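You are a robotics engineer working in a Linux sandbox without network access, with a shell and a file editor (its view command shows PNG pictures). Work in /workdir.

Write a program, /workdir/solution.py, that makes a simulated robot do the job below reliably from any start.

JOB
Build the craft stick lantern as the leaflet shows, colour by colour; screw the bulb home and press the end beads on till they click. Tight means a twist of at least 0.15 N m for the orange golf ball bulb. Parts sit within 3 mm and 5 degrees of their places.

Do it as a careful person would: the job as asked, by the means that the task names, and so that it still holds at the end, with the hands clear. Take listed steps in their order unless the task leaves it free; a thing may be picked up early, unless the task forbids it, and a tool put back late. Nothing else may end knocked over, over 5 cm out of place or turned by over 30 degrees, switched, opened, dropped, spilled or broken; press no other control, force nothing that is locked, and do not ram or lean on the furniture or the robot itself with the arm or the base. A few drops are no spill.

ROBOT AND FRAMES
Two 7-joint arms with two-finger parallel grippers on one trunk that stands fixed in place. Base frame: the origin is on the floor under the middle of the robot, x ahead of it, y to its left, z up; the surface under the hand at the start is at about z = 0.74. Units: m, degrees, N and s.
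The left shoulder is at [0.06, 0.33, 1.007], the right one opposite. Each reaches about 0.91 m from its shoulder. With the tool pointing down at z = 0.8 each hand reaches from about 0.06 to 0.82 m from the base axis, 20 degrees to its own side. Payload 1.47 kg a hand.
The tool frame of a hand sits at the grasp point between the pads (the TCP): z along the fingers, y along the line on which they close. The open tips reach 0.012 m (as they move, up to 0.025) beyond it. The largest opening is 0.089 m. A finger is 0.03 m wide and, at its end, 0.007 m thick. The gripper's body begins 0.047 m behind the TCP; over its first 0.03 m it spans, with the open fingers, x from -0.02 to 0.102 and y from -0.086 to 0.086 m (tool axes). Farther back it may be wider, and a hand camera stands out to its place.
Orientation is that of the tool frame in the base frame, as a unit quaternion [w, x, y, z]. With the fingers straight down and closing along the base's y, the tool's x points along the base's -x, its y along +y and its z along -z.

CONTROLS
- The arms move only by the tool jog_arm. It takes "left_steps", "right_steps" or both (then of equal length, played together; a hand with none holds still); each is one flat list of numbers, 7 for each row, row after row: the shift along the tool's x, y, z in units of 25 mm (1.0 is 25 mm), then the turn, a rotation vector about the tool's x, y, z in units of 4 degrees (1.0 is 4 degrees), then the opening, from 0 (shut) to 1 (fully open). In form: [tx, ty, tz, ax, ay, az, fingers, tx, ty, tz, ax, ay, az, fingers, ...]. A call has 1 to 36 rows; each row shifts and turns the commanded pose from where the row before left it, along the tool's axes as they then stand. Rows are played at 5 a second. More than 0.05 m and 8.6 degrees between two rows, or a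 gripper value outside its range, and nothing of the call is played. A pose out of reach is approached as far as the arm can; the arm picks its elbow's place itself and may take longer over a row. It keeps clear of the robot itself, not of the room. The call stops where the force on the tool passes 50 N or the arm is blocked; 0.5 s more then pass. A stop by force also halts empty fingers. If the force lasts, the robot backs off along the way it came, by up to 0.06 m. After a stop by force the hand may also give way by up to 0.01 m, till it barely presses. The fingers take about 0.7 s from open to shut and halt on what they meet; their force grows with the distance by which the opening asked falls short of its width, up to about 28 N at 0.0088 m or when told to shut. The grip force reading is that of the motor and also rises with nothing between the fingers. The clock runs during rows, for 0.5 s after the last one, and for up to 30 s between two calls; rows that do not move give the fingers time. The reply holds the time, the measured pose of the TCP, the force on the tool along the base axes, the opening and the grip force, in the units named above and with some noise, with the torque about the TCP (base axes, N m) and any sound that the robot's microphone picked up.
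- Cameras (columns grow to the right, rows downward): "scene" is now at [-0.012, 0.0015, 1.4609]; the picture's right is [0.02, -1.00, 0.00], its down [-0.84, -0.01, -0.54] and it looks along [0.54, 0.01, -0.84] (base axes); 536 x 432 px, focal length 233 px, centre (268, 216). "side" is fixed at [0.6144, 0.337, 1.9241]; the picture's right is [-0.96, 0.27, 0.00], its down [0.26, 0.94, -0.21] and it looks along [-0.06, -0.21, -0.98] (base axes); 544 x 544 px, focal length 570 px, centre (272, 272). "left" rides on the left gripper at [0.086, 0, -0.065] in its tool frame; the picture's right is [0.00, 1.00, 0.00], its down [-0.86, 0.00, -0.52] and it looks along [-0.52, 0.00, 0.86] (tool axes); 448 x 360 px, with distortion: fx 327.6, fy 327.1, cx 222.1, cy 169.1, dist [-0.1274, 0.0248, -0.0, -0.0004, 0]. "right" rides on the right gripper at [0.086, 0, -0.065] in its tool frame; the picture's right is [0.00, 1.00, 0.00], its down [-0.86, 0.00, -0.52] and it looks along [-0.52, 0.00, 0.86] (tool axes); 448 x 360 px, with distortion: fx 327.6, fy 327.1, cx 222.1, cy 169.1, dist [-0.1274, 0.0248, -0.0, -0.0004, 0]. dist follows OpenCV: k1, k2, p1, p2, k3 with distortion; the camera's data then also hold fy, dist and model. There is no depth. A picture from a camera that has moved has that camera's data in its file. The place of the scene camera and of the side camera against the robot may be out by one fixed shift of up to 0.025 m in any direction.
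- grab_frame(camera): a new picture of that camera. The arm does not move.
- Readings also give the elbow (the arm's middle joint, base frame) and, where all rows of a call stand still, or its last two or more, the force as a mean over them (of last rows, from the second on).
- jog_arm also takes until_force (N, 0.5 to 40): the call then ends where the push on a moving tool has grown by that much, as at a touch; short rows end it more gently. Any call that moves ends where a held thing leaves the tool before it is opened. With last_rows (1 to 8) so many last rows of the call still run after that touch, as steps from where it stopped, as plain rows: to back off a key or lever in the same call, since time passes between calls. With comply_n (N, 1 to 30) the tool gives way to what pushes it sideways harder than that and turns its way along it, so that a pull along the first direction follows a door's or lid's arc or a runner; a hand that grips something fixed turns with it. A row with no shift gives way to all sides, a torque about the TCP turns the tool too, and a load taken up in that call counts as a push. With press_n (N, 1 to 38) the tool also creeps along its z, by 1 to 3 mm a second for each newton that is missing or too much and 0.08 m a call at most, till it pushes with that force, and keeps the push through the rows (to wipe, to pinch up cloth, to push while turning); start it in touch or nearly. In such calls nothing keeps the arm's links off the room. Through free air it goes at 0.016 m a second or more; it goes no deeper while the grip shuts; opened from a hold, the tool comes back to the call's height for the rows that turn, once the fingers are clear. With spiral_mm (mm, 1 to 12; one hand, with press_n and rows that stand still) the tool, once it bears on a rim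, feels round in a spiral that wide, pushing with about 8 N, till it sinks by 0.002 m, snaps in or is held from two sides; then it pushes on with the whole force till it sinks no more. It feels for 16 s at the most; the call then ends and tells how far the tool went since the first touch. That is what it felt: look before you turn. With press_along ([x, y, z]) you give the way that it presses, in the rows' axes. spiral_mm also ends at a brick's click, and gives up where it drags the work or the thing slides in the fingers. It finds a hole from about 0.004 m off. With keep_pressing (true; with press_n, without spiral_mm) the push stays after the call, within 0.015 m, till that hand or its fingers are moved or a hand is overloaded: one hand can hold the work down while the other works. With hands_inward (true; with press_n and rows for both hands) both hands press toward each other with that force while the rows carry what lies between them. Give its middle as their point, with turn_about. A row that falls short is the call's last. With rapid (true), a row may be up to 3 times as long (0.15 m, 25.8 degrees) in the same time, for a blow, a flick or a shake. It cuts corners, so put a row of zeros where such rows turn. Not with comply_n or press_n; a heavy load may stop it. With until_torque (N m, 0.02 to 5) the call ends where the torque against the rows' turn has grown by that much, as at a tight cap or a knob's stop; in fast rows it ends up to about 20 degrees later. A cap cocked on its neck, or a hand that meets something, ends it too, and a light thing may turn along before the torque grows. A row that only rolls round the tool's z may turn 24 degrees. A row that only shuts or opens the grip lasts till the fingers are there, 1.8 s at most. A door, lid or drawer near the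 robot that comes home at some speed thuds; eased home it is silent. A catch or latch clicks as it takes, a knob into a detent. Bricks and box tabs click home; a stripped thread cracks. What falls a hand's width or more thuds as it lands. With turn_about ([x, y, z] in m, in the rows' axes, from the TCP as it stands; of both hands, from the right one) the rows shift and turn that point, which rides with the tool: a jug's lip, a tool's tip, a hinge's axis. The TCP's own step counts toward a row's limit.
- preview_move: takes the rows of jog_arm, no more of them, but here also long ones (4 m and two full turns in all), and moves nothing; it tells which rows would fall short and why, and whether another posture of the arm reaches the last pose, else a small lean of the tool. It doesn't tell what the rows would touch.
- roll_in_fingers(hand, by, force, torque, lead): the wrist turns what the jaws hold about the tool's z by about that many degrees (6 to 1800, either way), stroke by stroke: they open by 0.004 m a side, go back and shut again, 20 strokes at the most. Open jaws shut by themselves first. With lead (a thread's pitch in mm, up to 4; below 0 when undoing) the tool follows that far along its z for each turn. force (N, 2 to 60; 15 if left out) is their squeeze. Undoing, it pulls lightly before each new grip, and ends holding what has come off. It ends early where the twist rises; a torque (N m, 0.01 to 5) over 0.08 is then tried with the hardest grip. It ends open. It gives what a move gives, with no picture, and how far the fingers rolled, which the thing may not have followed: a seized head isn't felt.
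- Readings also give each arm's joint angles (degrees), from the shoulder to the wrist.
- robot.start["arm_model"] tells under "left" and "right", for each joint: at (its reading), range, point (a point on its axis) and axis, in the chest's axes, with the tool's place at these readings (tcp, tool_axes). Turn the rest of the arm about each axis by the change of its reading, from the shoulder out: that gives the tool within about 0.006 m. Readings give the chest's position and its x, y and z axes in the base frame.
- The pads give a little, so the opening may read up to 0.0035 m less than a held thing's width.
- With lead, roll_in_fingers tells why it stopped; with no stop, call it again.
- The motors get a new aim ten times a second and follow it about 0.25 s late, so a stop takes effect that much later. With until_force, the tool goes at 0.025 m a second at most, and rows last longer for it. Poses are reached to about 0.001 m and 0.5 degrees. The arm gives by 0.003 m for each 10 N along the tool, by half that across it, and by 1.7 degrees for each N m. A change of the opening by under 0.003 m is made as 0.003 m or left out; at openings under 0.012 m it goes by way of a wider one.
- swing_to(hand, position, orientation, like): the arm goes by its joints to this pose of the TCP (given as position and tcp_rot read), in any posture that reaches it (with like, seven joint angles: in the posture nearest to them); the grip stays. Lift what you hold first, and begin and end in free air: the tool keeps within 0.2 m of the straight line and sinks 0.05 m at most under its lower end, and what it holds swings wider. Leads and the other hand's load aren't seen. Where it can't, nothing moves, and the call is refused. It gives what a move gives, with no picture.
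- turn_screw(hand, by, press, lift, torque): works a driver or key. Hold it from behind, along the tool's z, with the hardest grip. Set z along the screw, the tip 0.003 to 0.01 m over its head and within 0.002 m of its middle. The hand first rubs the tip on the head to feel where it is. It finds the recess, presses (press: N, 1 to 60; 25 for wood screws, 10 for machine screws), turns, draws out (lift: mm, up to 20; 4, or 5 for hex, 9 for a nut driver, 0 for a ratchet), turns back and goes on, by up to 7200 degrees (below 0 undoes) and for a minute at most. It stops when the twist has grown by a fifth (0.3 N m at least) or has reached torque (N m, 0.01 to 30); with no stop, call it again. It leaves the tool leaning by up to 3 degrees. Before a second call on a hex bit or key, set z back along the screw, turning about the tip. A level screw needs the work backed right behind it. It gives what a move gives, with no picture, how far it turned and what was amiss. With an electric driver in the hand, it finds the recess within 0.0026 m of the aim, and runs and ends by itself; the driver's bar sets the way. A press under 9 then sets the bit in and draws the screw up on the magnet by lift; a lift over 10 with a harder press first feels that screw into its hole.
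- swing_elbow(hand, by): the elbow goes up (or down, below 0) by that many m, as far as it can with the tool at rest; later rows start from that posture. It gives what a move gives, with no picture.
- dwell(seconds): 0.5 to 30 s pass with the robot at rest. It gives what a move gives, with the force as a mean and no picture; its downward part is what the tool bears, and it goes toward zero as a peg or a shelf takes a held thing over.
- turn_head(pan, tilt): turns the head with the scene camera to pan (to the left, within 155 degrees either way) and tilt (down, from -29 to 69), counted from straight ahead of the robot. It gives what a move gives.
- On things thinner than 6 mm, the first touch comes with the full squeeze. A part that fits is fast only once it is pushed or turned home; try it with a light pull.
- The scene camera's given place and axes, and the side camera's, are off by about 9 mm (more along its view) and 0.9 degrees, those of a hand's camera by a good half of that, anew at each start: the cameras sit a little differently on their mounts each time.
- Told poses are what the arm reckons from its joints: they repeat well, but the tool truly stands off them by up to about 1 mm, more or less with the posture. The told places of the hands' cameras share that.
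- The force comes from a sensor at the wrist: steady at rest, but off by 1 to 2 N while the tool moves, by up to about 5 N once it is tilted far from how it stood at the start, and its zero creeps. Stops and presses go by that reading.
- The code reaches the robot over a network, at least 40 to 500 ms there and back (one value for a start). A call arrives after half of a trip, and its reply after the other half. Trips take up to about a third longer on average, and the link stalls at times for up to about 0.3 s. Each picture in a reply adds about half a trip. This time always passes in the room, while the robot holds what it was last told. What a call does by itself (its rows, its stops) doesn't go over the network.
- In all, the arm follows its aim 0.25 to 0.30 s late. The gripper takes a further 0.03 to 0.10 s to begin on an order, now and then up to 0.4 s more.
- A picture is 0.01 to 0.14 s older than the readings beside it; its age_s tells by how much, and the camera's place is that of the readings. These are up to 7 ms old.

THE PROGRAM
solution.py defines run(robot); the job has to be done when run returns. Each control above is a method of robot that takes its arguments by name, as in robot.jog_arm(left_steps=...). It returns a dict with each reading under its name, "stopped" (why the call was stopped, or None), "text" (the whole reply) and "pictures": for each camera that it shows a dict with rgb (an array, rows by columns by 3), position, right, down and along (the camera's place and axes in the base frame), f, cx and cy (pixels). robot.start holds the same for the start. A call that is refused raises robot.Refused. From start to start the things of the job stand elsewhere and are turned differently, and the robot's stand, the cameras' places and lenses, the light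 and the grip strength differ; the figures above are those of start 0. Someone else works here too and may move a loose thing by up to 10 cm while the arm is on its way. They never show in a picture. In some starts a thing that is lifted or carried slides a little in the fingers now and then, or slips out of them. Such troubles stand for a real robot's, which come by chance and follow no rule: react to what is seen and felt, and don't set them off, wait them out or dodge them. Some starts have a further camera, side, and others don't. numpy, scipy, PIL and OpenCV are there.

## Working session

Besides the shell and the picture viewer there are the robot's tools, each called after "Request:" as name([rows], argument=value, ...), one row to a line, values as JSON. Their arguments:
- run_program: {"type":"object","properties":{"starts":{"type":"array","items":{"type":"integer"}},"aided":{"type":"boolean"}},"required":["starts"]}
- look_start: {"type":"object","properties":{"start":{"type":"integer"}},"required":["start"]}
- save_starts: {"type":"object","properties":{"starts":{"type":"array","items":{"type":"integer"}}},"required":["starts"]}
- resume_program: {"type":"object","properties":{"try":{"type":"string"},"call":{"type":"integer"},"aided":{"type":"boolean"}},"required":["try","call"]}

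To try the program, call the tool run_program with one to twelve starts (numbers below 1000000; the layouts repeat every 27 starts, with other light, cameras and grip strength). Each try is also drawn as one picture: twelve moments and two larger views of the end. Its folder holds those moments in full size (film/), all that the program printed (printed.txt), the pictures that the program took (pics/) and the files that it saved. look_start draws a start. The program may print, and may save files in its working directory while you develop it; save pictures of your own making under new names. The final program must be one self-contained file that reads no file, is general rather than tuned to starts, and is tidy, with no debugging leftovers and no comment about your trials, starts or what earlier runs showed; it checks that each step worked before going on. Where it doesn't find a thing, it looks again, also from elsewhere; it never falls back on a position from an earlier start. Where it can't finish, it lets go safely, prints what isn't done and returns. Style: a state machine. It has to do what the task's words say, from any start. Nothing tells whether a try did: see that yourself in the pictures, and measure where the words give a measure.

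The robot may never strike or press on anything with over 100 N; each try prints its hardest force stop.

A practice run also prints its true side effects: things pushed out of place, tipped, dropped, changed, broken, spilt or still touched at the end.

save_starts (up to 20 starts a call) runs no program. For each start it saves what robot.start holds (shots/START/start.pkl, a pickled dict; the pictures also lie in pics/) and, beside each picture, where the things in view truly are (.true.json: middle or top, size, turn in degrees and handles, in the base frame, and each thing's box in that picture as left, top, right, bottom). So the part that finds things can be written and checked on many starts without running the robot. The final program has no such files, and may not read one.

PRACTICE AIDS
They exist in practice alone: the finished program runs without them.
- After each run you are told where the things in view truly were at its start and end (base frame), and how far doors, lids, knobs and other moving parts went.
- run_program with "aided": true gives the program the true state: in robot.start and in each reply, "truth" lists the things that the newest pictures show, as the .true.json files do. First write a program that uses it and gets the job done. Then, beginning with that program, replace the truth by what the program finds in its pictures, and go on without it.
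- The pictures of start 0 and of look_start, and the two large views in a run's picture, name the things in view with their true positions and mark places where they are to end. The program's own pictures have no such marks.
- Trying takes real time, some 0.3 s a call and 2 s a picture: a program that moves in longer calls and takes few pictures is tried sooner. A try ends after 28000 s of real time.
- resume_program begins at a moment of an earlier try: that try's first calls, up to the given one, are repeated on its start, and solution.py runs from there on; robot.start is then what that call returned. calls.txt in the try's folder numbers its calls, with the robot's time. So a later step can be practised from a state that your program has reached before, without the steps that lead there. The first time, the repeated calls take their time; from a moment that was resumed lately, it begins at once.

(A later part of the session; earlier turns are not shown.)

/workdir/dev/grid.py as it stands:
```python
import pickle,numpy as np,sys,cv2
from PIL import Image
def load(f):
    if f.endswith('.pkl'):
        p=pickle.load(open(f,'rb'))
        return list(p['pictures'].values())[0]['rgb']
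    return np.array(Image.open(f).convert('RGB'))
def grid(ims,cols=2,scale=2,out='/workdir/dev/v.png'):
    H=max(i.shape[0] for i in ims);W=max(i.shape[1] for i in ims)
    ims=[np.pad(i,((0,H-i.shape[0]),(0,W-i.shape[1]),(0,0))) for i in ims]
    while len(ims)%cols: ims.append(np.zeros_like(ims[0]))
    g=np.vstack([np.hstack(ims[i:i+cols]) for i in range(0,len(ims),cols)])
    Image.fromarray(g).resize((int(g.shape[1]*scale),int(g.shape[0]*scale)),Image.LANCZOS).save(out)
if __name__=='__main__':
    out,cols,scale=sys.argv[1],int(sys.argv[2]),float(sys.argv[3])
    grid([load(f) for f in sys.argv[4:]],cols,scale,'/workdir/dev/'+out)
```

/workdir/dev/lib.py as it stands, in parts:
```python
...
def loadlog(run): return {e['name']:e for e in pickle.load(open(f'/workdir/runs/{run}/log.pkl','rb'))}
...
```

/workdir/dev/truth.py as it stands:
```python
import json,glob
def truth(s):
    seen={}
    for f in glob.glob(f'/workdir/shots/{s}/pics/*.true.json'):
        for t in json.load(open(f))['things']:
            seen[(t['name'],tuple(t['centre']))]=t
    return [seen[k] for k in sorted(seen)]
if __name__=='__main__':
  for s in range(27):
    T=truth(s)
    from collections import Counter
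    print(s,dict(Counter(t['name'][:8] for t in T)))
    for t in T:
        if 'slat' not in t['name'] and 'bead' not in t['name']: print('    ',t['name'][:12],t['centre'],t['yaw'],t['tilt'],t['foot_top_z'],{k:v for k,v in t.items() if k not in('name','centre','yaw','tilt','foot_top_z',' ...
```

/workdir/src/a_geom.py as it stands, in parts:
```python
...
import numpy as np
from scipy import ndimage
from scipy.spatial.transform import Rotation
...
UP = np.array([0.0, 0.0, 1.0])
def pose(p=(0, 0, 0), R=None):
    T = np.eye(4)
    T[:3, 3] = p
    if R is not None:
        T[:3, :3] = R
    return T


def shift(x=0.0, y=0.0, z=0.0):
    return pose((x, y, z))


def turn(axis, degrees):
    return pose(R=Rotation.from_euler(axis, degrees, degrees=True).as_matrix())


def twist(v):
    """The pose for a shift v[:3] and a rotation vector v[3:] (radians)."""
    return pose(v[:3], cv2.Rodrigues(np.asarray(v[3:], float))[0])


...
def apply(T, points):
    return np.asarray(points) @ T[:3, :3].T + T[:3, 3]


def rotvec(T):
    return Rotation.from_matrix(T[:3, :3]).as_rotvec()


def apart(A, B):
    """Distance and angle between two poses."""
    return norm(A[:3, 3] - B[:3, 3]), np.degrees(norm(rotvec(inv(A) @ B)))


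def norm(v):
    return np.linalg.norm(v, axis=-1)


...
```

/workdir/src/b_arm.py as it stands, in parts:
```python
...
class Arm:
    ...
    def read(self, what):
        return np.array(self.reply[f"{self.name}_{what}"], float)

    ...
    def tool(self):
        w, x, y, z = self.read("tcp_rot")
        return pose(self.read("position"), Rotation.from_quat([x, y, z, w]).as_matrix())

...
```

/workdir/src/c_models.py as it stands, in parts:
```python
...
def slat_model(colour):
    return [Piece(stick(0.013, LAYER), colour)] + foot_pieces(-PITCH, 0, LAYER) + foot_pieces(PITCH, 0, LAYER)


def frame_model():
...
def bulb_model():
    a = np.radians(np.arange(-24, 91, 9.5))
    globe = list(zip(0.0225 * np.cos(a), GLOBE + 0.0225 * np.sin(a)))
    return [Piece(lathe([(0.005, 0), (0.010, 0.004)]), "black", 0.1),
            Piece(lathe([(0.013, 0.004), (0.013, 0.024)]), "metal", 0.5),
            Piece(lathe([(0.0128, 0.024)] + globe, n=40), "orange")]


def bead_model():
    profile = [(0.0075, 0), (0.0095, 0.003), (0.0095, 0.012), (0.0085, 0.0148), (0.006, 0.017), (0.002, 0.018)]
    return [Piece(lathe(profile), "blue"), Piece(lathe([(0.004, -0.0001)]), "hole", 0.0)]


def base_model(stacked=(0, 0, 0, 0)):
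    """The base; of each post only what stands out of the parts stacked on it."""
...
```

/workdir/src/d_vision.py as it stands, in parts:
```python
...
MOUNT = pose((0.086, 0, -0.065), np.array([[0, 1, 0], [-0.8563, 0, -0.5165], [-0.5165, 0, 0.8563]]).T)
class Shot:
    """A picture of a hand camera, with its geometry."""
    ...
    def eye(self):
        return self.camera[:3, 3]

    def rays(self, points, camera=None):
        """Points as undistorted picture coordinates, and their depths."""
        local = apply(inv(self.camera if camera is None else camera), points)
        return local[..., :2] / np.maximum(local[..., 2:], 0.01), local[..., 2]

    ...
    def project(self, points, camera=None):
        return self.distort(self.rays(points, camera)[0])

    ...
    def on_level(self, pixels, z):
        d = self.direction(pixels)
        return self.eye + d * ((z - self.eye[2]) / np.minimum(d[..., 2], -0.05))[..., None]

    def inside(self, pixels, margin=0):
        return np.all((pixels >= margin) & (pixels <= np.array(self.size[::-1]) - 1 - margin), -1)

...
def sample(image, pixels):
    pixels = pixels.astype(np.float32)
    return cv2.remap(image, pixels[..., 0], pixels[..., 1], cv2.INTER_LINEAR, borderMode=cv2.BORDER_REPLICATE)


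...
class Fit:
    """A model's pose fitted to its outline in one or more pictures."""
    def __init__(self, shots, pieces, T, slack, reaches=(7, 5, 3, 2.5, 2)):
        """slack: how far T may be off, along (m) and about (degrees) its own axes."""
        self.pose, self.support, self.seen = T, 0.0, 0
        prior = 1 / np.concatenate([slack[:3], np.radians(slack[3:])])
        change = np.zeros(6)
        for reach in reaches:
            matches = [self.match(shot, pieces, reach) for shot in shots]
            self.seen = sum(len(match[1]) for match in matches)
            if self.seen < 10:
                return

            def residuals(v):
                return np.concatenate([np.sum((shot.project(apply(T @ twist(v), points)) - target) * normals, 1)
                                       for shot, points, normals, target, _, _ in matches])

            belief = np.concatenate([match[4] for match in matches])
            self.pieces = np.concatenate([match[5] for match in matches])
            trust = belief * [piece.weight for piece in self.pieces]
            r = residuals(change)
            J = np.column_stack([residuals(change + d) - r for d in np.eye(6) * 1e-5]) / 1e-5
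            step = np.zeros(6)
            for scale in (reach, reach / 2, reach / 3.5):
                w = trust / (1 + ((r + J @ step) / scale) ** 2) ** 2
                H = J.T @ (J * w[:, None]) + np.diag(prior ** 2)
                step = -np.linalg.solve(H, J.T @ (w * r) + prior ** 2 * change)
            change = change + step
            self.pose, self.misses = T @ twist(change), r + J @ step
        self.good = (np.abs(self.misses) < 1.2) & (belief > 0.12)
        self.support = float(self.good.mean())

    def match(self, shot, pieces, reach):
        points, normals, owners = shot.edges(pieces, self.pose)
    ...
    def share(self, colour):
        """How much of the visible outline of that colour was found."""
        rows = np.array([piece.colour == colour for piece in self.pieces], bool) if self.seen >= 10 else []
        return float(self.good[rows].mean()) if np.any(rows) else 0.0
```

View /workdir/dev/v.png

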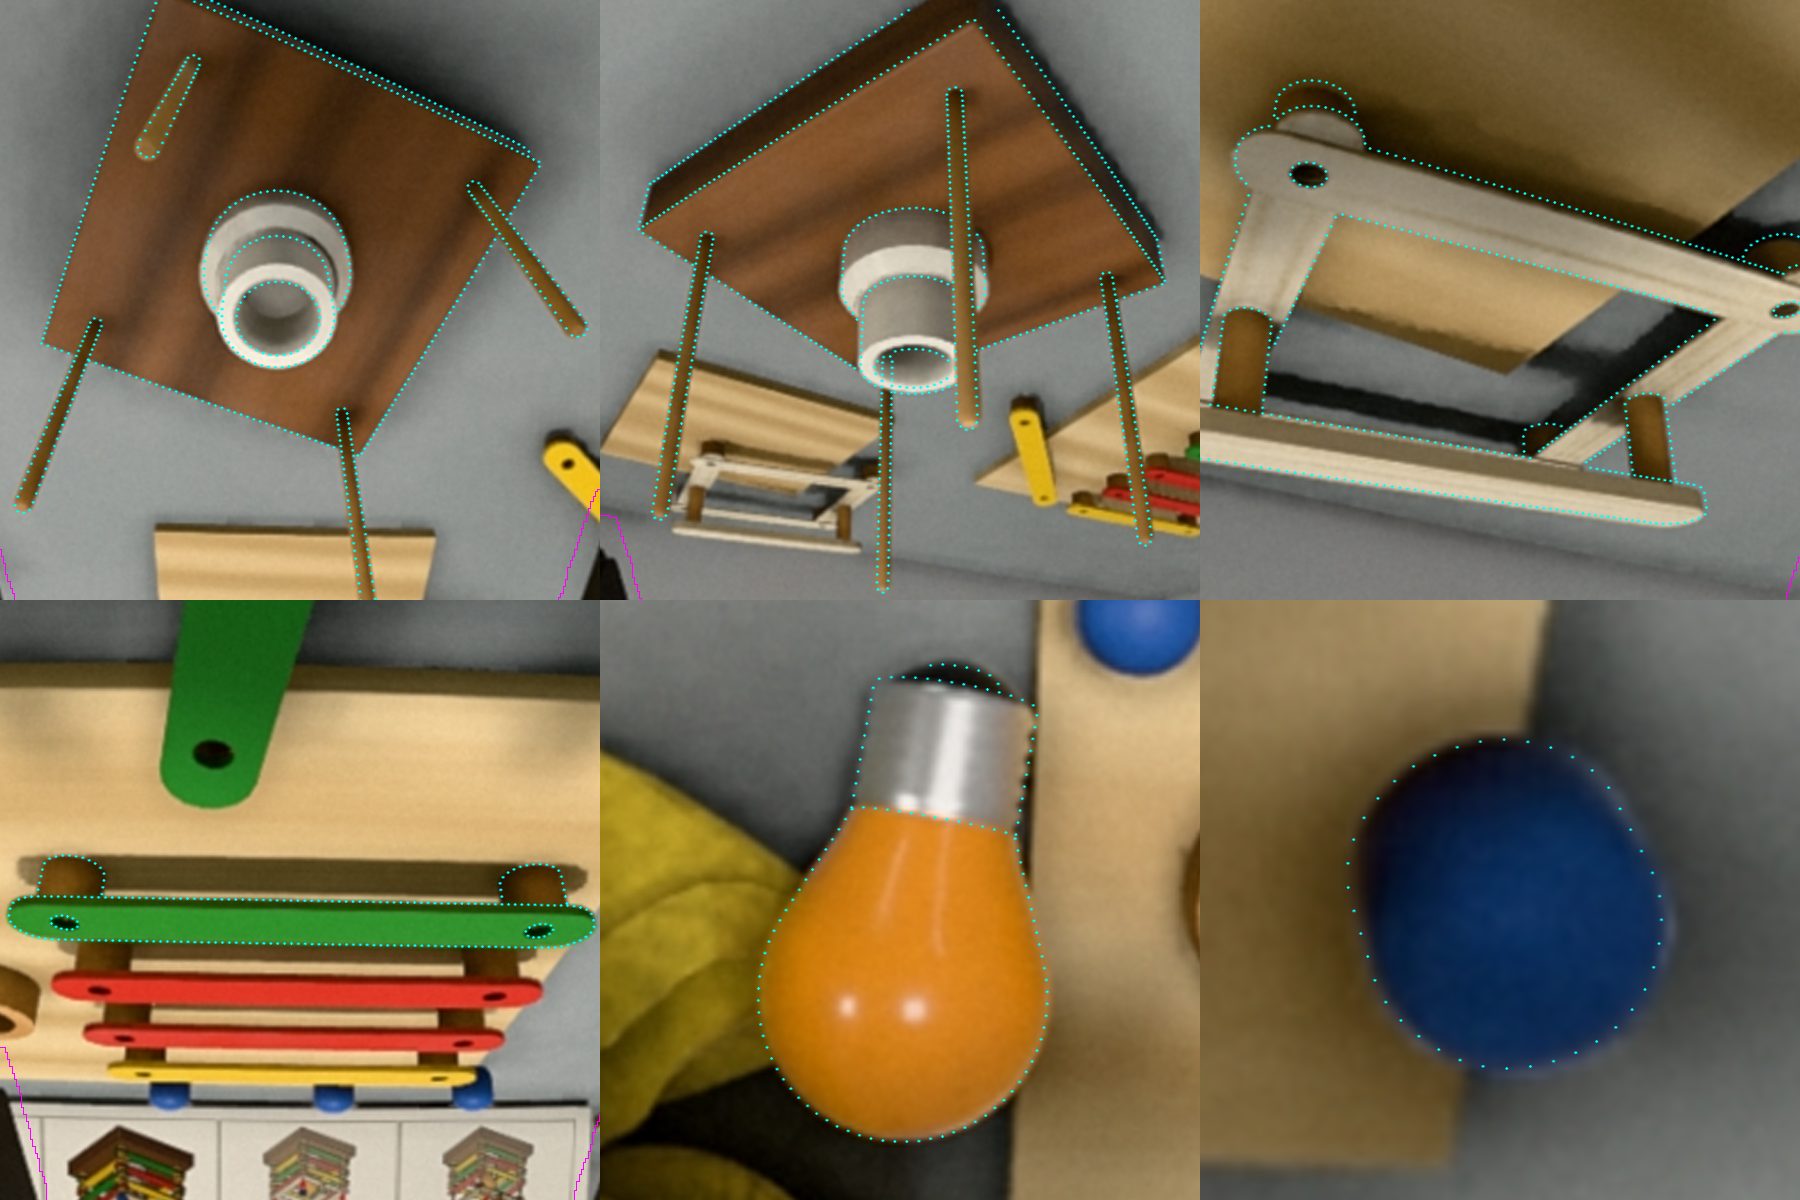

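```bash
cd /workdir; cat > src/e_find.py <<'E'


# ---------------------------------------------------------------- finding things in a picture

TABLE = 0.74           # rough height of the table; the pictures refine it
CELL = 0.002


class Plan:
    """A colour of a picture redrawn as a plan of the level z."""

    def __init__(self, shot, image, z):
        h, w = shot.size
        rim = shot.on_level([(0, 0), (w / 2, 0), (w, 0), (0, h), (w / 2, h), (w, h)], z)[:, :2]
        self.low = np.maximum(rim.min(0), shot.eye[:2] - 0.45)
        high = np.maximum(np.minimum(rim.max(0), shot.eye[:2] + 0.45), self.low + 0.05)
        x, y = np.meshgrid(np.arange(self.low[0], high[0], CELL), np.arange(self.low[1], high[1], CELL))
        self.points = np.stack([x, y, np.full_like(x, z)], -1)
        pixels = shot.project(self.points)
        self.seen = (shot.inside(pixels) & (sample(shot.hidden.astype(np.float32), pixels) < 0.5)).astype(np.float32)
        self.value = sample(image.astype(np.float32), pixels) * self.seen

    def matches(self, distance, radius, yaws, least, count, seen=0.6, apart_by=0.012):
        """Where a shape stands out from its surroundings: (point, yaw); distance(x, y) is below 0 within it."""
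        n = int(radius / CELL) + 5
        x, y = np.meshgrid(*[np.arange(-n, n + 1) * CELL] * 2)
        best, best_yaw = np.zeros_like(self.value), np.zeros_like(self.value)
        for yaw in yaws if self.value.sum() > 10 else ():
            c, s = np.cos(np.radians(yaw)), np.sin(np.radians(yaw))
            d = distance(c * x + s * y, c * y - s * x)
            body, band = ((k / k.sum()).astype(np.float32) for k in (d < -0.001, (d > 0.002) & (d < 0.009)))
            cover, both = (cv2.filter2D(image, -1, kernel, borderType=cv2.BORDER_CONSTANT)
                           for image, kernel in ((self.seen, body), (self.value, body - band)))
            score = np.where(cover > seen, both / np.sqrt(np.maximum(cover, seen)), 0)
            best_yaw[score > best] = yaw
            best = np.maximum(best, score)
        peaks = np.argwhere((best > least) & (best == ndimage.maximum_filter(best, 2 * int(apart_by / CELL) + 1)))
        peaks = sorted(map(tuple, peaks), key=lambda cell: -best[cell])[:count]
        return [(self.points[cell], float(best_yaw[cell])) for cell in peaks]


def stick_distance(x, y):
    return np.hypot(np.maximum(np.abs(x) - 0.065, 0), y) - 0.009


def best_fit(shots, pieces, guesses, slack):
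    return max((Fit(shots, pieces, T, slack) for T in guesses), key=lambda fit: fit.score)


def find_slats(shot, colour, table):
    """Fits of the slats of a colour, whether on their feet, on their backs or on edge."""
    model, found = slat_model(colour), []
    plan = Plan(shot, shot.colours[colour], table + 0.018)
    for point, yaw in plan.matches(stick_distance, 0.075, range(0, 180, 5), 0.25, 8, seen=0.7):
        ray = shot.project(point)
        upright = pose(shot.on_level(ray, table + 0.019)) @ turn("z", yaw) @ shift(z=-LAYER)
        fit = Fit([shot], model, upright, (0.006, 0.006, 0.005, 1, 4, 4))
        if fit.share("hole") < 0.55 or fit.share(colour) < 0.85:
            middle = pose(shot.on_level(ray, table + 0.006)) @ turn("z", yaw)
            others = [middle @ turn("x", roll) @ shift(z=-0.014) for roll in (180, 95, -95)]
            fit = max(fit, best_fit([shot], model, others, (0.006, 0.006, 0.005, 1, 4, 4)), key=lambda f: f.score)
        if fit.share(colour) > 0.6 and fit.support > 0.6 and fit.seen > 50:
            found.append(fit)
    return distinct(found, 0.012)


def distinct(fits, spacing):
    kept = []
    for fit in sorted(fits, key=lambda fit: -fit.score):
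        if all(apart(fit.pose, other.pose)[0] > spacing for other in kept):
            kept.append(fit)
    return kept


def find_frame(shot, table):
    def distance(x, y):
        return np.minimum(stick_distance(x, np.abs(y) - PITCH), stick_distance(y, np.abs(x) - PITCH))

    plan, found = Plan(shot, shot.colours["cream"], table + 0.021), []
    for point, yaw in plan.matches(distance, 0.1, range(0, 90, 4), 0.25, 2, seen=0.7):
        guesses = [pose(point - UP * 0.016) @ turn("z", yaw + quarter) for quarter in (0, 90)]
        found.append(best_fit([shot], frame_model(), guesses, (0.006, 0.006, 0.005, 3, 3, 4)))
    return distinct([fit for fit in found if fit.support > 0.5 and fit.share("hole") > 0.4], 1.0)


def round_blobs(shot, colour, radius, z):
    """Pixels in the middle of patches of a colour that are about as wide as a ball of that radius at height z."""
    mask = ndimage.binary_fill_holes(shot.colours[colour] > 0.5)
    depth = cv2.GaussianBlur(cv2.distanceTransform(np.pad(mask, 1).astype(np.uint8), cv2.DIST_L2, 5), (0, 0), 1)
    labels, count = ndimage.label(mask)
    for row, column in ndimage.maximum_position(depth[1:-1, 1:-1], labels, range(1, count + 1)):
        distance = shot.rays(shot.on_level((column, row), z))[1]
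        size = (depth[row + 1, column + 1] + 0.8) * distance / shot.focal[0]
        area = np.sum(labels == labels[row, column]) * (distance / shot.focal[0]) ** 2
        if 0.65 * radius < size < 1.4 * radius and area < 8 * radius ** 2 and not shot.hidden[row, column]:
            yield np.array([column, row], float)


def find_bulb(shot, table):
    found = []
    for pixel in round_blobs(shot, "orange", 0.0225, table + 0.04):
        guesses = [pose(shot.on_level(pixel, table + 0.008 + GLOBE) - UP * GLOBE)]
        lying = pose(shot.on_level(pixel, table + 0.027))
        guesses += [lying @ turn("z", yaw) @ turn("y", 78) @ shift(z=-GLOBE) for yaw in range(0, 360, 24)]
        found.append(best_fit([shot], bulb_model(), guesses, (0.005, 0.005, 0.005, 7, 7, 1)))
    return distinct([fit for fit in found if fit.share("orange") > 0.6], 1.0)


def find_beads(shot, table):
    found = []
    for pixel in round_blobs(shot, "blue", 0.0095, table + 0.014):
        guess = pose(shot.on_level(pixel, table + 0.014) - UP * 0.009)
        found.append(Fit([shot], bead_model(), guess, (0.005, 0.005, 0.004, 1, 1, 1)))
    return [fit for fit in found if fit.support > 0.4]


def find_base(shot, table):
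    """The bare base, by its brown plate."""
    def distance(x, y):
        return np.maximum(np.abs(x), np.abs(y)) - 0.08

    plan = Plan(shot, shot.colours["brown"], table + PLATE_TOP)
    found = [Fit([shot], base_model(), pose(point - UP * PLATE_TOP) @ turn("z", yaw), (0.008, 0.008, 0.005, 1, 1, 4),
                 (10, 7, 5, 3, 2.5, 2))
             for point, yaw in plan.matches(distance, 0.115, range(0, 90, 4), 0.3, 2, seen=0.65)]
    return distinct([fit for fit in found if fit.support > 0.55], 1.0)


def calibrate(sightings):
    """How the camera sits on its mount, from (shot, slat pose) pairs; with the slats' number and the misfit."""
    ends = np.array([(-PITCH, 0, LAYER), (PITCH, 0, LAYER)])
    slats, seen = [], []
    for shot, T in sightings:
        holes = apply(T, ends)
        pixels = shot.project(holes)
        if T[2, 2] < 0.9 or not shot.inside(pixels, 8).all() or sample(shot.hidden * 1.0, pixels[None]).any():
            continue
        same = [k for k, slat in enumerate(slats) if norm((slat - holes).mean(0)[:2]) < 0.02]
        if not same:
            slats.append(holes)
        k = same[0] if same else len(slats) - 1
        seen.append((shot, k, pixels if np.dot(slats[k][1] - slats[k][0], T[:3, 0]) > 0 else pixels[::-1]))
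    if len(seen) - len(slats) < 4:
        return None

    def residuals(x):
        points = np.array(slats) + x[6:].reshape(-1, 2, 3)
        error = MOUNT @ twist(x[:6])
        misses = [(shot.project(points[k], shot.tool @ error) - pixels).ravel() for shot, k, pixels in seen]
        lengths = (norm(points[:, 0] - points[:, 1]) - 2 * PITCH) / 0.0005
        return np.concatenate(misses + [lengths, x[:3] / 0.04, x[3:6] / 0.06, x[6:] / 0.2])

    start = least_squares(residuals, np.zeros(6 + 6 * len(slats)), x_scale=1e-3, loss="soft_l1").x
    result = least_squares(residuals, start, x_scale=1e-3, loss="cauchy", f_scale=0.3)
    return twist(result.x[:6]) if np.median(np.abs(result.fun[:4 * len(seen)])) < 0.5 else None
E
sed -i 's/^from scipy import ndimage/from scipy import ndimage\nfrom scipy.optimize import least_squares/' src/a_geom.py
python3 - <<'E'
s=open('/workdir/src/d_vision.py').read()
s=s.replace("self.pose, self.support, self.seen = T, 0.0, 0","self.pose, self.support, self.score, self.seen = T, 0.0, 0.0, 0")
s=s.replace("        self.support = float(self.good.mean())\n","        self.support = float(self.good.mean())\n        self.score = float(np.sum(belief / (1 + (self.misses / 0.7) ** 2)) / (self.seen + 10))\n")
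open('/workdir/src/d_vision.py','w').write(s)
E
cat > dev/t5.py <<'E'
exec(open('/workdir/dev/lib.py').read())
import time
def tr(s,name,T,off):
    c=apply(T,off); t=min([t for t in truth(s) if t['name'].startswith(name)],key=lambda t:norm(c-t['centre'])); return f"{((c-t['centre'])*1000).round(1)} tilt {np.degrees(np.arccos(T[2,2])):.0f}/{t['tilt']}"
for run,s in (('007_start12',12),('007_start5',5)):
  L=loadlog(run)
  for h in('right','left'):
    S={n[len(h):]:Shot(e['pic'],e['tool'][:3,3],0.089,np.eye(4)) for n,e in L.items() if n.startswith(h)}
    t0=time.time()
    F={n:[f for c in('red','green','yellow') for f in find_slats(sh,c,0.74)] for n,sh in S.items()}
    print(run,h,{n:len(f) for n,f in F.items()},round(time.time()-t0,1))
    for sub in('012345689','023','0123','01238','0236','0145'):
        t0=time.time();E=calibrate([(S[n],f.pose) for n in sub for f in F[n]])
        print('  ',sub,None if E is None else ((E[:3,3]*1000).round(2),np.degrees(rotvec(E)).round(2)),round(time.time()-t0,1))
        if len(sub)>8: E0=E
    for n in '0189':
        sh=S[n]; sh.camera=sh.tool@MOUNT@E0
        print('  view',n,'base',[(tr(s,'lantern',f.pose,[0,0,0.0725]),round(f.support,2)) for f in find_base(sh,0.74)],'frame',[(tr(s,'handle',f.pose,[0,0,0.025]),round(f.support,2)) for f in find_frame(sh,0.74)],
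           'bulb',[(tr(s,'orange',f.pose,[0,0,0.037]),round(f.support,2)) for f in find_bulb(sh,0.74)],'beads',[(f.pose[:3,3].round(3).tolist(),round(f.support,2)) for f in find_beads(sh,0.74)])
E
python3 dev/t5.py
```

```text
007_start12 right {'0': 5, '1': 4, '2': 4, '3': 4, '4': 4, '5': 4, '6': 5, '8': 4, '9': 1} 8.6
   012345689 (array([ 1.21, -2.7 , -3.74]), array([0.19, 0.18, 0.31])) 0.8
   023 (array([ 1.35, -2.54, -3.96]), array([0.22, 0.15, 0.5 ])) 0.2
   0123 (array([ 1.04, -2.95, -3.57]), array([0.16, 0.2 , 0.27])) 0.3
   01238 (array([ 1.04, -2.95, -3.57]), array([0.16, 0.2 , 0.27])) 0.6
   0236 (array([ 1.71, -3.03, -3.57]), array([0.15, 0.09, 0.74])) 0.4
   0145 (array([ 1.34, -2.59, -3.87]), array([0.21, 0.16, 0.31])) 0.4
  view 0 base [('[ 2.2 -7.1  2.9] tilt 1/0', 0.7)] frame [] bulb [('[ 2.4 -3.7 -7.5] tilt 88/90', 0.83)] beads [([0.729, -0.285, 0.744], 1.0), ([0.729, -0.341, 0.745], 1.0), ([0.729, -0.396, 0.744], 1.0), ([0.675, -0.512, 0.745], 1.0)]
  view 1 base [] frame [] bulb [('[ 1.4 -1.9 -7.2] tilt 85/90', 0.79)] beads [([0.878, -0.373, 0.744], 0.58), ([0.729, -0.284, 0.744], 1.0), ([0.729, -0.339, 0.744], 1.0), ([0.728, -0.395, 0.744], 1.0), ([0.676, -0.513, 0.745], 0.95)]
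  view 8 base [('[-0.3  0.   0.9] tilt 0/0', 0.89)] frame [('[-0.1 -0.4 -0.6] tilt 3/3', 0.99)] bulb [] beads []
  view 9 base [] frame [('[-0.2 -0.4 -0.4] tilt 3/3', 1.0)] bulb [] beads []
007_start12 left {'0': 8, '1': 3, '2': 7, '3': 7, '4': 7, '5': 7, '6': 6, '8': 3, '9': 0} 10.2
   012345689 (array([ 1.67, -0.83, -4.26]), array([ 0.21, -0.46, -0.38])) 1.4
   023 (array([ 1.83, -1.26, -3.55]), array([ 0.17, -0.48, -0.37])) 0.5
   0123 (array([ 1.88, -0.41, -4.36]), array([ 0.28, -0.49, -0.44])) 0.7
   01238 (array([ 1.88, -0.41, -4.36]), array([ 0.28, -0.49, -0.44])) 0.9
   0236 (array([ 1.46, -1.34, -3.74]), array([ 0.16, -0.42, -0.46])) 0.8
   0145 (array([ 1.72, -1.76, -7.09]), array([ 0.08, -0.47, -0.46])) 1.1
  view 0 base [] frame [] bulb [] beads []
  view 1 base [] frame [] bulb [] beads []
  view 8 base [('[-0.5 -0.4  1.7] tilt 0/0', 0.9)] frame [('[-0.4 -0.8 -1.4] tilt 3/3', 1.0)] bulb [] beads []
  view 9 base [] frame [('[-0.2 -0.8 -0.6] tilt 2/3', 1.0)] bulb [] beads []
007_start5 right {'0': 5, '1': 2, '2': 5, '3': 5, '4': 5, '5': 5, '6': 5, '8': 4, '9': 3} 9.7
   012345689 (array([-2.84, -2.6 ,  0.84]), array([ 0.06,  0.23, -0.52])) 1.3
   023 (array([-2.66, -2.09,  0.96]), array([ 0.15,  0.21, -0.48])) 0.4
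   0123 (array([-2.59, -1.86,  0.72]), array([ 0.18,  0.2 , -0.4 ])) 0.4
   01238 (array([-2.73, -2.29,  0.9 ]), array([ 0.12,  0.22, -0.5 ])) 0.5
   0236 (array([-3.14, -3.05,  1.45]), array([ 0.02,  0.29, -0.76])) 0.5
   0145 (array([-2.38, -2.99, -0.19]), array([ 0.  ,  0.15, -0.44])) 0.4
  view 0 base [] frame [] bulb [('[ 0.2  0.4 -0. ] tilt 82/78', 0.84)] beads [([0.747, -0.179, 0.745], 1.0), ([0.729, -0.238, 0.744], 1.0), ([0.729, -0.294, 0.744], 1.0), ([0.667, -0.572, 0.745], 0.45), ([0.644, -0.407, 0.745], 0.94)]
  view 1 base [] frame [] bulb [('[ 0.5 -0.5 -2.8] tilt 84/78', 0.86)] beads [([0.872, -0.287, 0.744], 0.47), ([0.746, -0.178, 0.744], 0.95), ([0.729, -0.238, 0.744], 1.0), ([0.729, -0.293, 0.744], 1.0), ([0.645, -0.408, 0.744], 0.89)]
  view 8 base [('[-0.9  0.5  1.2] tilt 0/0', 0.91)] frame [] bulb [] beads [([0.747, -0.181, 0.745], 1.0)]
  view 9 base [] frame [('[-1.4  0.8 -0.5] tilt 4/4', 0.9)] bulb [] beads []
007_start5 left {'0': 7, '1': 5, '2': 7, '3': 6, '4': 7, '5': 8, '6': 5, '8': 4, '9': 1} 10.8
   012345689 (array([-1.86,  4.09, -3.91]), array([-0.46, -0.01,  0.05])) 1.8
   023 (array([-2.3 ,  4.1 , -3.99]), array([-0.47,  0.07, -0.03])) 0.5
   0123 (array([-2.16,  4.48, -3.89]), array([-0.42,  0.04,  0.06])) 0.6
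   01238 (array([-1.71,  3.43, -4.1 ]), array([-0.57, -0.03,  0.09])) 0.9
   0236 (array([-2.52,  4.39, -3.97]), array([-0.42,  0.1 , -0.15])) 0.5
   0145 (array([-1.59,  4.74, -2.15]), array([-0.36, -0.05,  0.16])) 0.5
  view 0 base [] frame [] bulb [] beads []
  view 1 base [] frame [] bulb [] beads []
  view 8 base [('[-0.6 -1.3  1.5] tilt 0/0', 0.95)] frame [] bulb [] beads []
  view 9 base [] frame [('[-0.8 -1.1 -0.3] tilt 4/4', 0.97)] bulb [] beads [([0.746, -0.185, 0.744], 1.0)]
```

```bash
cd /workdir && ls && cat src/a_geom.py src/b_arm.py
```

```text
dev
pics
runs
shots
solution.py
src
start0
import cv2
import numpy as np
from scipy import ndimage
from scipy.optimize import least_squares
from scipy.spatial.transform import Rotation

# ---------------------------------------------------------------- poses (4 x 4 matrices, m and degrees)

UP = np.array([0.0, 0.0, 1.0])


def pose(p=(0, 0, 0), R=None):
    T = np.eye(4)
    T[:3, 3] = p
    if R is not None:
        T[:3, :3] = R
    return T


def shift(x=0.0, y=0.0, z=0.0):
    return pose((x, y, z))


def turn(axis, degrees):
    return pose(R=Rotation.from_euler(axis, degrees, degrees=True).as_matrix())


def twist(v):
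    """The pose for a shift v[:3] and a rotation vector v[3:] (radians)."""
    return pose(v[:3], cv2.Rodrigues(np.asarray(v[3:], float))[0])


def inv(T):
    return pose(-T[:3, :3].T @ T[:3, 3], T[:3, :3].T)


def apply(T, points):
    return np.asarray(points) @ T[:3, :3].T + T[:3, 3]


def rotvec(T):
    return Rotation.from_matrix(T[:3, :3]).as_rotvec()


def apart(A, B):
    """Distance and angle between two poses."""
    return norm(A[:3, 3] - B[:3, 3]), np.degrees(norm(rotvec(inv(A) @ B)))


def norm(v):
    return np.linalg.norm(v, axis=-1)


def unit(v):
    return v / np.maximum(norm(v), 1e-12)[..., None]


def heading(v):
    return np.degrees(np.arctan2(v[1], v[0]))


def wrap(degrees, period=360):
    return (degrees + period / 2) % period - period / 2


def frame_from(p, z, x):
    """The pose at p whose z axis is z and whose x axis is as near to x as can be."""
    z = unit(np.asarray(z, float))
    x = unit(x - z * np.dot(x, z))
    return pose(p, np.column_stack([x, np.cross(z, x), z]))


def hand_down(p, yaw, pitch=0.0, roll=0.0):
    """Fingers down with the camera on the side of heading yaw; pitch swings the fingers to that side."""
    return pose(p) @ turn("z", yaw) @ turn("x", 180) @ turn("y", pitch) @ turn("x", roll)


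# ---------------------------------------------------------------- the arms

MAX_GAP = 0.089


class Trouble(Exception):
    """A step did not work; the state machine decides what follows."""


class Kinematics:
    """Finds elbow-up postures of one arm for many tool poses at once."""

    def __init__(self, model, chest):
        self.at = np.radians(model["at"])
        self.range = np.array(model["range"], float)
        self.points = apply(chest, model["point"])
        self.axes = unit(np.array(model["axis"]) @ chest[:3, :3].T)
        self.tool = chest @ pose(model["tcp"], np.array(model["tool_axes"]).T)
        self.shoulder = self.points[0]

    def forward(self, q):
        """Tool positions and axes, and the joints' points and axes, for postures q (n x 7, radians)."""
        R, t = np.tile(np.eye(3), (len(q), 1, 1)), np.zeros((len(q), 3))
        points, axes = [], []
        for j in range(7):
            points.append(R @ self.points[j] + t)
            axes.append(R @ self.axes[j])
            R = R @ Rotation.from_rotvec(np.outer(q[:, j] - self.at[j], self.axes[j])).as_matrix()
            t = points[-1] - R @ self.points[j]
        return R @ self.tool[:3, 3] + t, R @ self.tool[:3, :3], np.stack(points, 1), np.stack(axes, 1)

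    def solve(self, poses):
        """Postures (degrees) for the poses, and how awkward each is (infinite if out of reach)."""
        T = np.array(poses)
        wrist = T[:, :3, 3] - 0.25 * T[:, :3, 2] - self.shoulder
        q = np.tile(np.radians([0, 15, 0, 100, 0, 55, 0]), (len(T), 1))
        q[:, 0] = np.arctan2(wrist[:, 1], wrist[:, 0]) * np.sign(self.axes[0, 2])
        _, R, _, axes = self.forward(q)
        q[:, 6] = np.arctan2(np.sum(np.cross(R[:, :, 0], T[:, :3, 0]) * axes[:, 6], 1),
                             np.sum(R[:, :, 0] * T[:, :3, 0], 1))
        straight = np.array([0, 0, 1.0, 0, 0.35, 0, 0])
        for i in range(30):
            p, R, points, axes = self.forward(q)
            error = np.hstack([T[:, :3, 3] - p,
                               0.3 * Rotation.from_matrix(T[:, :3, :3] @ R.transpose(0, 2, 1)).as_rotvec()])
            J = np.concatenate([np.cross(axes, p[:, None] - points), 0.3 * axes], 2)
            pull = straight * (2e-3 if i < 12 else 2e-5)
            H = J @ J.transpose(0, 2, 1) + np.diag(pull + (2e-3 if i < 12 else 1e-4))
            step = np.linalg.solve(H, J @ error[..., None] - (pull * q)[..., None])[..., 0]
            q += step / np.maximum(1, np.abs(step).max(1, keepdims=True) / 0.4)
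            q[:, 3] = np.clip(q[:, 3], np.radians(20), np.radians(170))
        q = np.degrees(q)
        q[:, 6] = wrap(q[:, 6])
        margin = np.minimum(q - self.range[:, 0], self.range[:, 1] - q).min(1)
        ok = (norm(error) < 0.002) & (margin > 12) & (q[:, 3] > 32) & (q[:, 3] < 152) & (np.abs(q[:, 4]) < 130)
        cost = (np.maximum(0, 55 - q[:, 3]) / 15) ** 2 + (np.maximum(0, q[:, 3] - 138) / 10) ** 2
        cost += (np.maximum(0, np.abs(q[:, 6]) - 110) / 40) ** 2 + (q[:, 2] / 40) ** 2 + (q[:, 4] / 90) ** 2
        cost += (np.maximum(0, 18 - np.abs(q[:, 5])) / 18) ** 2
        return q, np.where(ok, cost, np.inf)


class Arm:
    """One arm: keeps the commanded pose, turns poses into rows and takes pictures."""

    def __init__(self, robot, name):
        start = robot.start
        self.robot, self.name = robot, name
        self.side = 1 if name == "left" else -1
        chest = pose(start["chest position"], np.array(start["chest axes"]).T)
        self.kin = Kinematics(start["arm_model"][name], chest)
        self.reply = start
        self.aim = self.tool
        self.opening = MAX_GAP
        self.mount_error = np.eye(4)

    def read(self, what):
        return np.array(self.reply[f"{self.name}_{what}"], float)

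    @property
    def tool(self):
        w, x, y, z = self.read("tcp_rot")
        return pose(self.read("position"), Rotation.from_quat([x, y, z, w]).as_matrix())

    @property
    def gap(self):
        return float(self.read("finger_gap"))

    def call(self, control, **arguments):
        try:
            self.reply = getattr(self.robot, control)(**arguments)
        except self.robot.Refused as refusal:
            raise Trouble(f"{control} was refused: {refusal}")
        return self.reply

    def rows_to(self, A, B, step, angle):
        distance, degrees = apart(A, B)
        n = max(1, int(np.ceil(max(distance / step, degrees / angle) - 1e-6)))
        spin = rotvec(inv(A) @ B) / n
        along = A[:3, :3].T @ (B[:3, 3] - A[:3, 3]) / n
        rows = []
        for _ in range(n):
            rows.append([*(along / 0.025), *(np.degrees(spin) / 4), self.opening / MAX_GAP])
            along = cv2.Rodrigues(spin)[0].T @ along
        return rows

    def move(self, *poses, step=0.03, angle=8.0, opening=None, rest=0, **options):
        """Go straight through the poses; False if the arm was stopped or fell short."""
        if opening is not None:
            self.opening = float(np.clip(opening, 0, MAX_GAP))
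        rows = []
        for T in poses:
            rows += self.rows_to(self.aim, T, step, angle)
            self.aim = T
        rows += [[0] * 6 + [self.opening / MAX_GAP]] * rest
        for i in range(0, len(rows), 36):
            steps = [float(v) for row in rows[i:i + 36] for v in row]
            if self.call("jog_arm", **{self.name + "_steps": steps}, **options)["stopped"]:
                break
        distance, degrees = apart(self.tool, self.aim)
        arrived = not self.reply["stopped"] and distance < 0.006 and degrees < 2.5
        if not arrived or "press_n" in options or "comply_n" in options:
            self.aim = self.tool
        return arrived

    def grip(self, opening):
        self.move(opening=opening, rest=1)

    def swing(self, T, q):
        x, y, z, w = Rotation.from_matrix(T[:3, :3]).as_quat()
        self.call("swing_to", hand=self.name, position=T[:3, 3].tolist(),
                  orientation=[float(w), float(x), float(y), float(z)], like=q.tolist())
        self.aim = T
        if self.reply["stopped"] or apart(self.tool, T)[0] > 0.01:
            self.aim = self.tool
            raise Trouble(f"the {self.name} arm was stopped on its way")
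```

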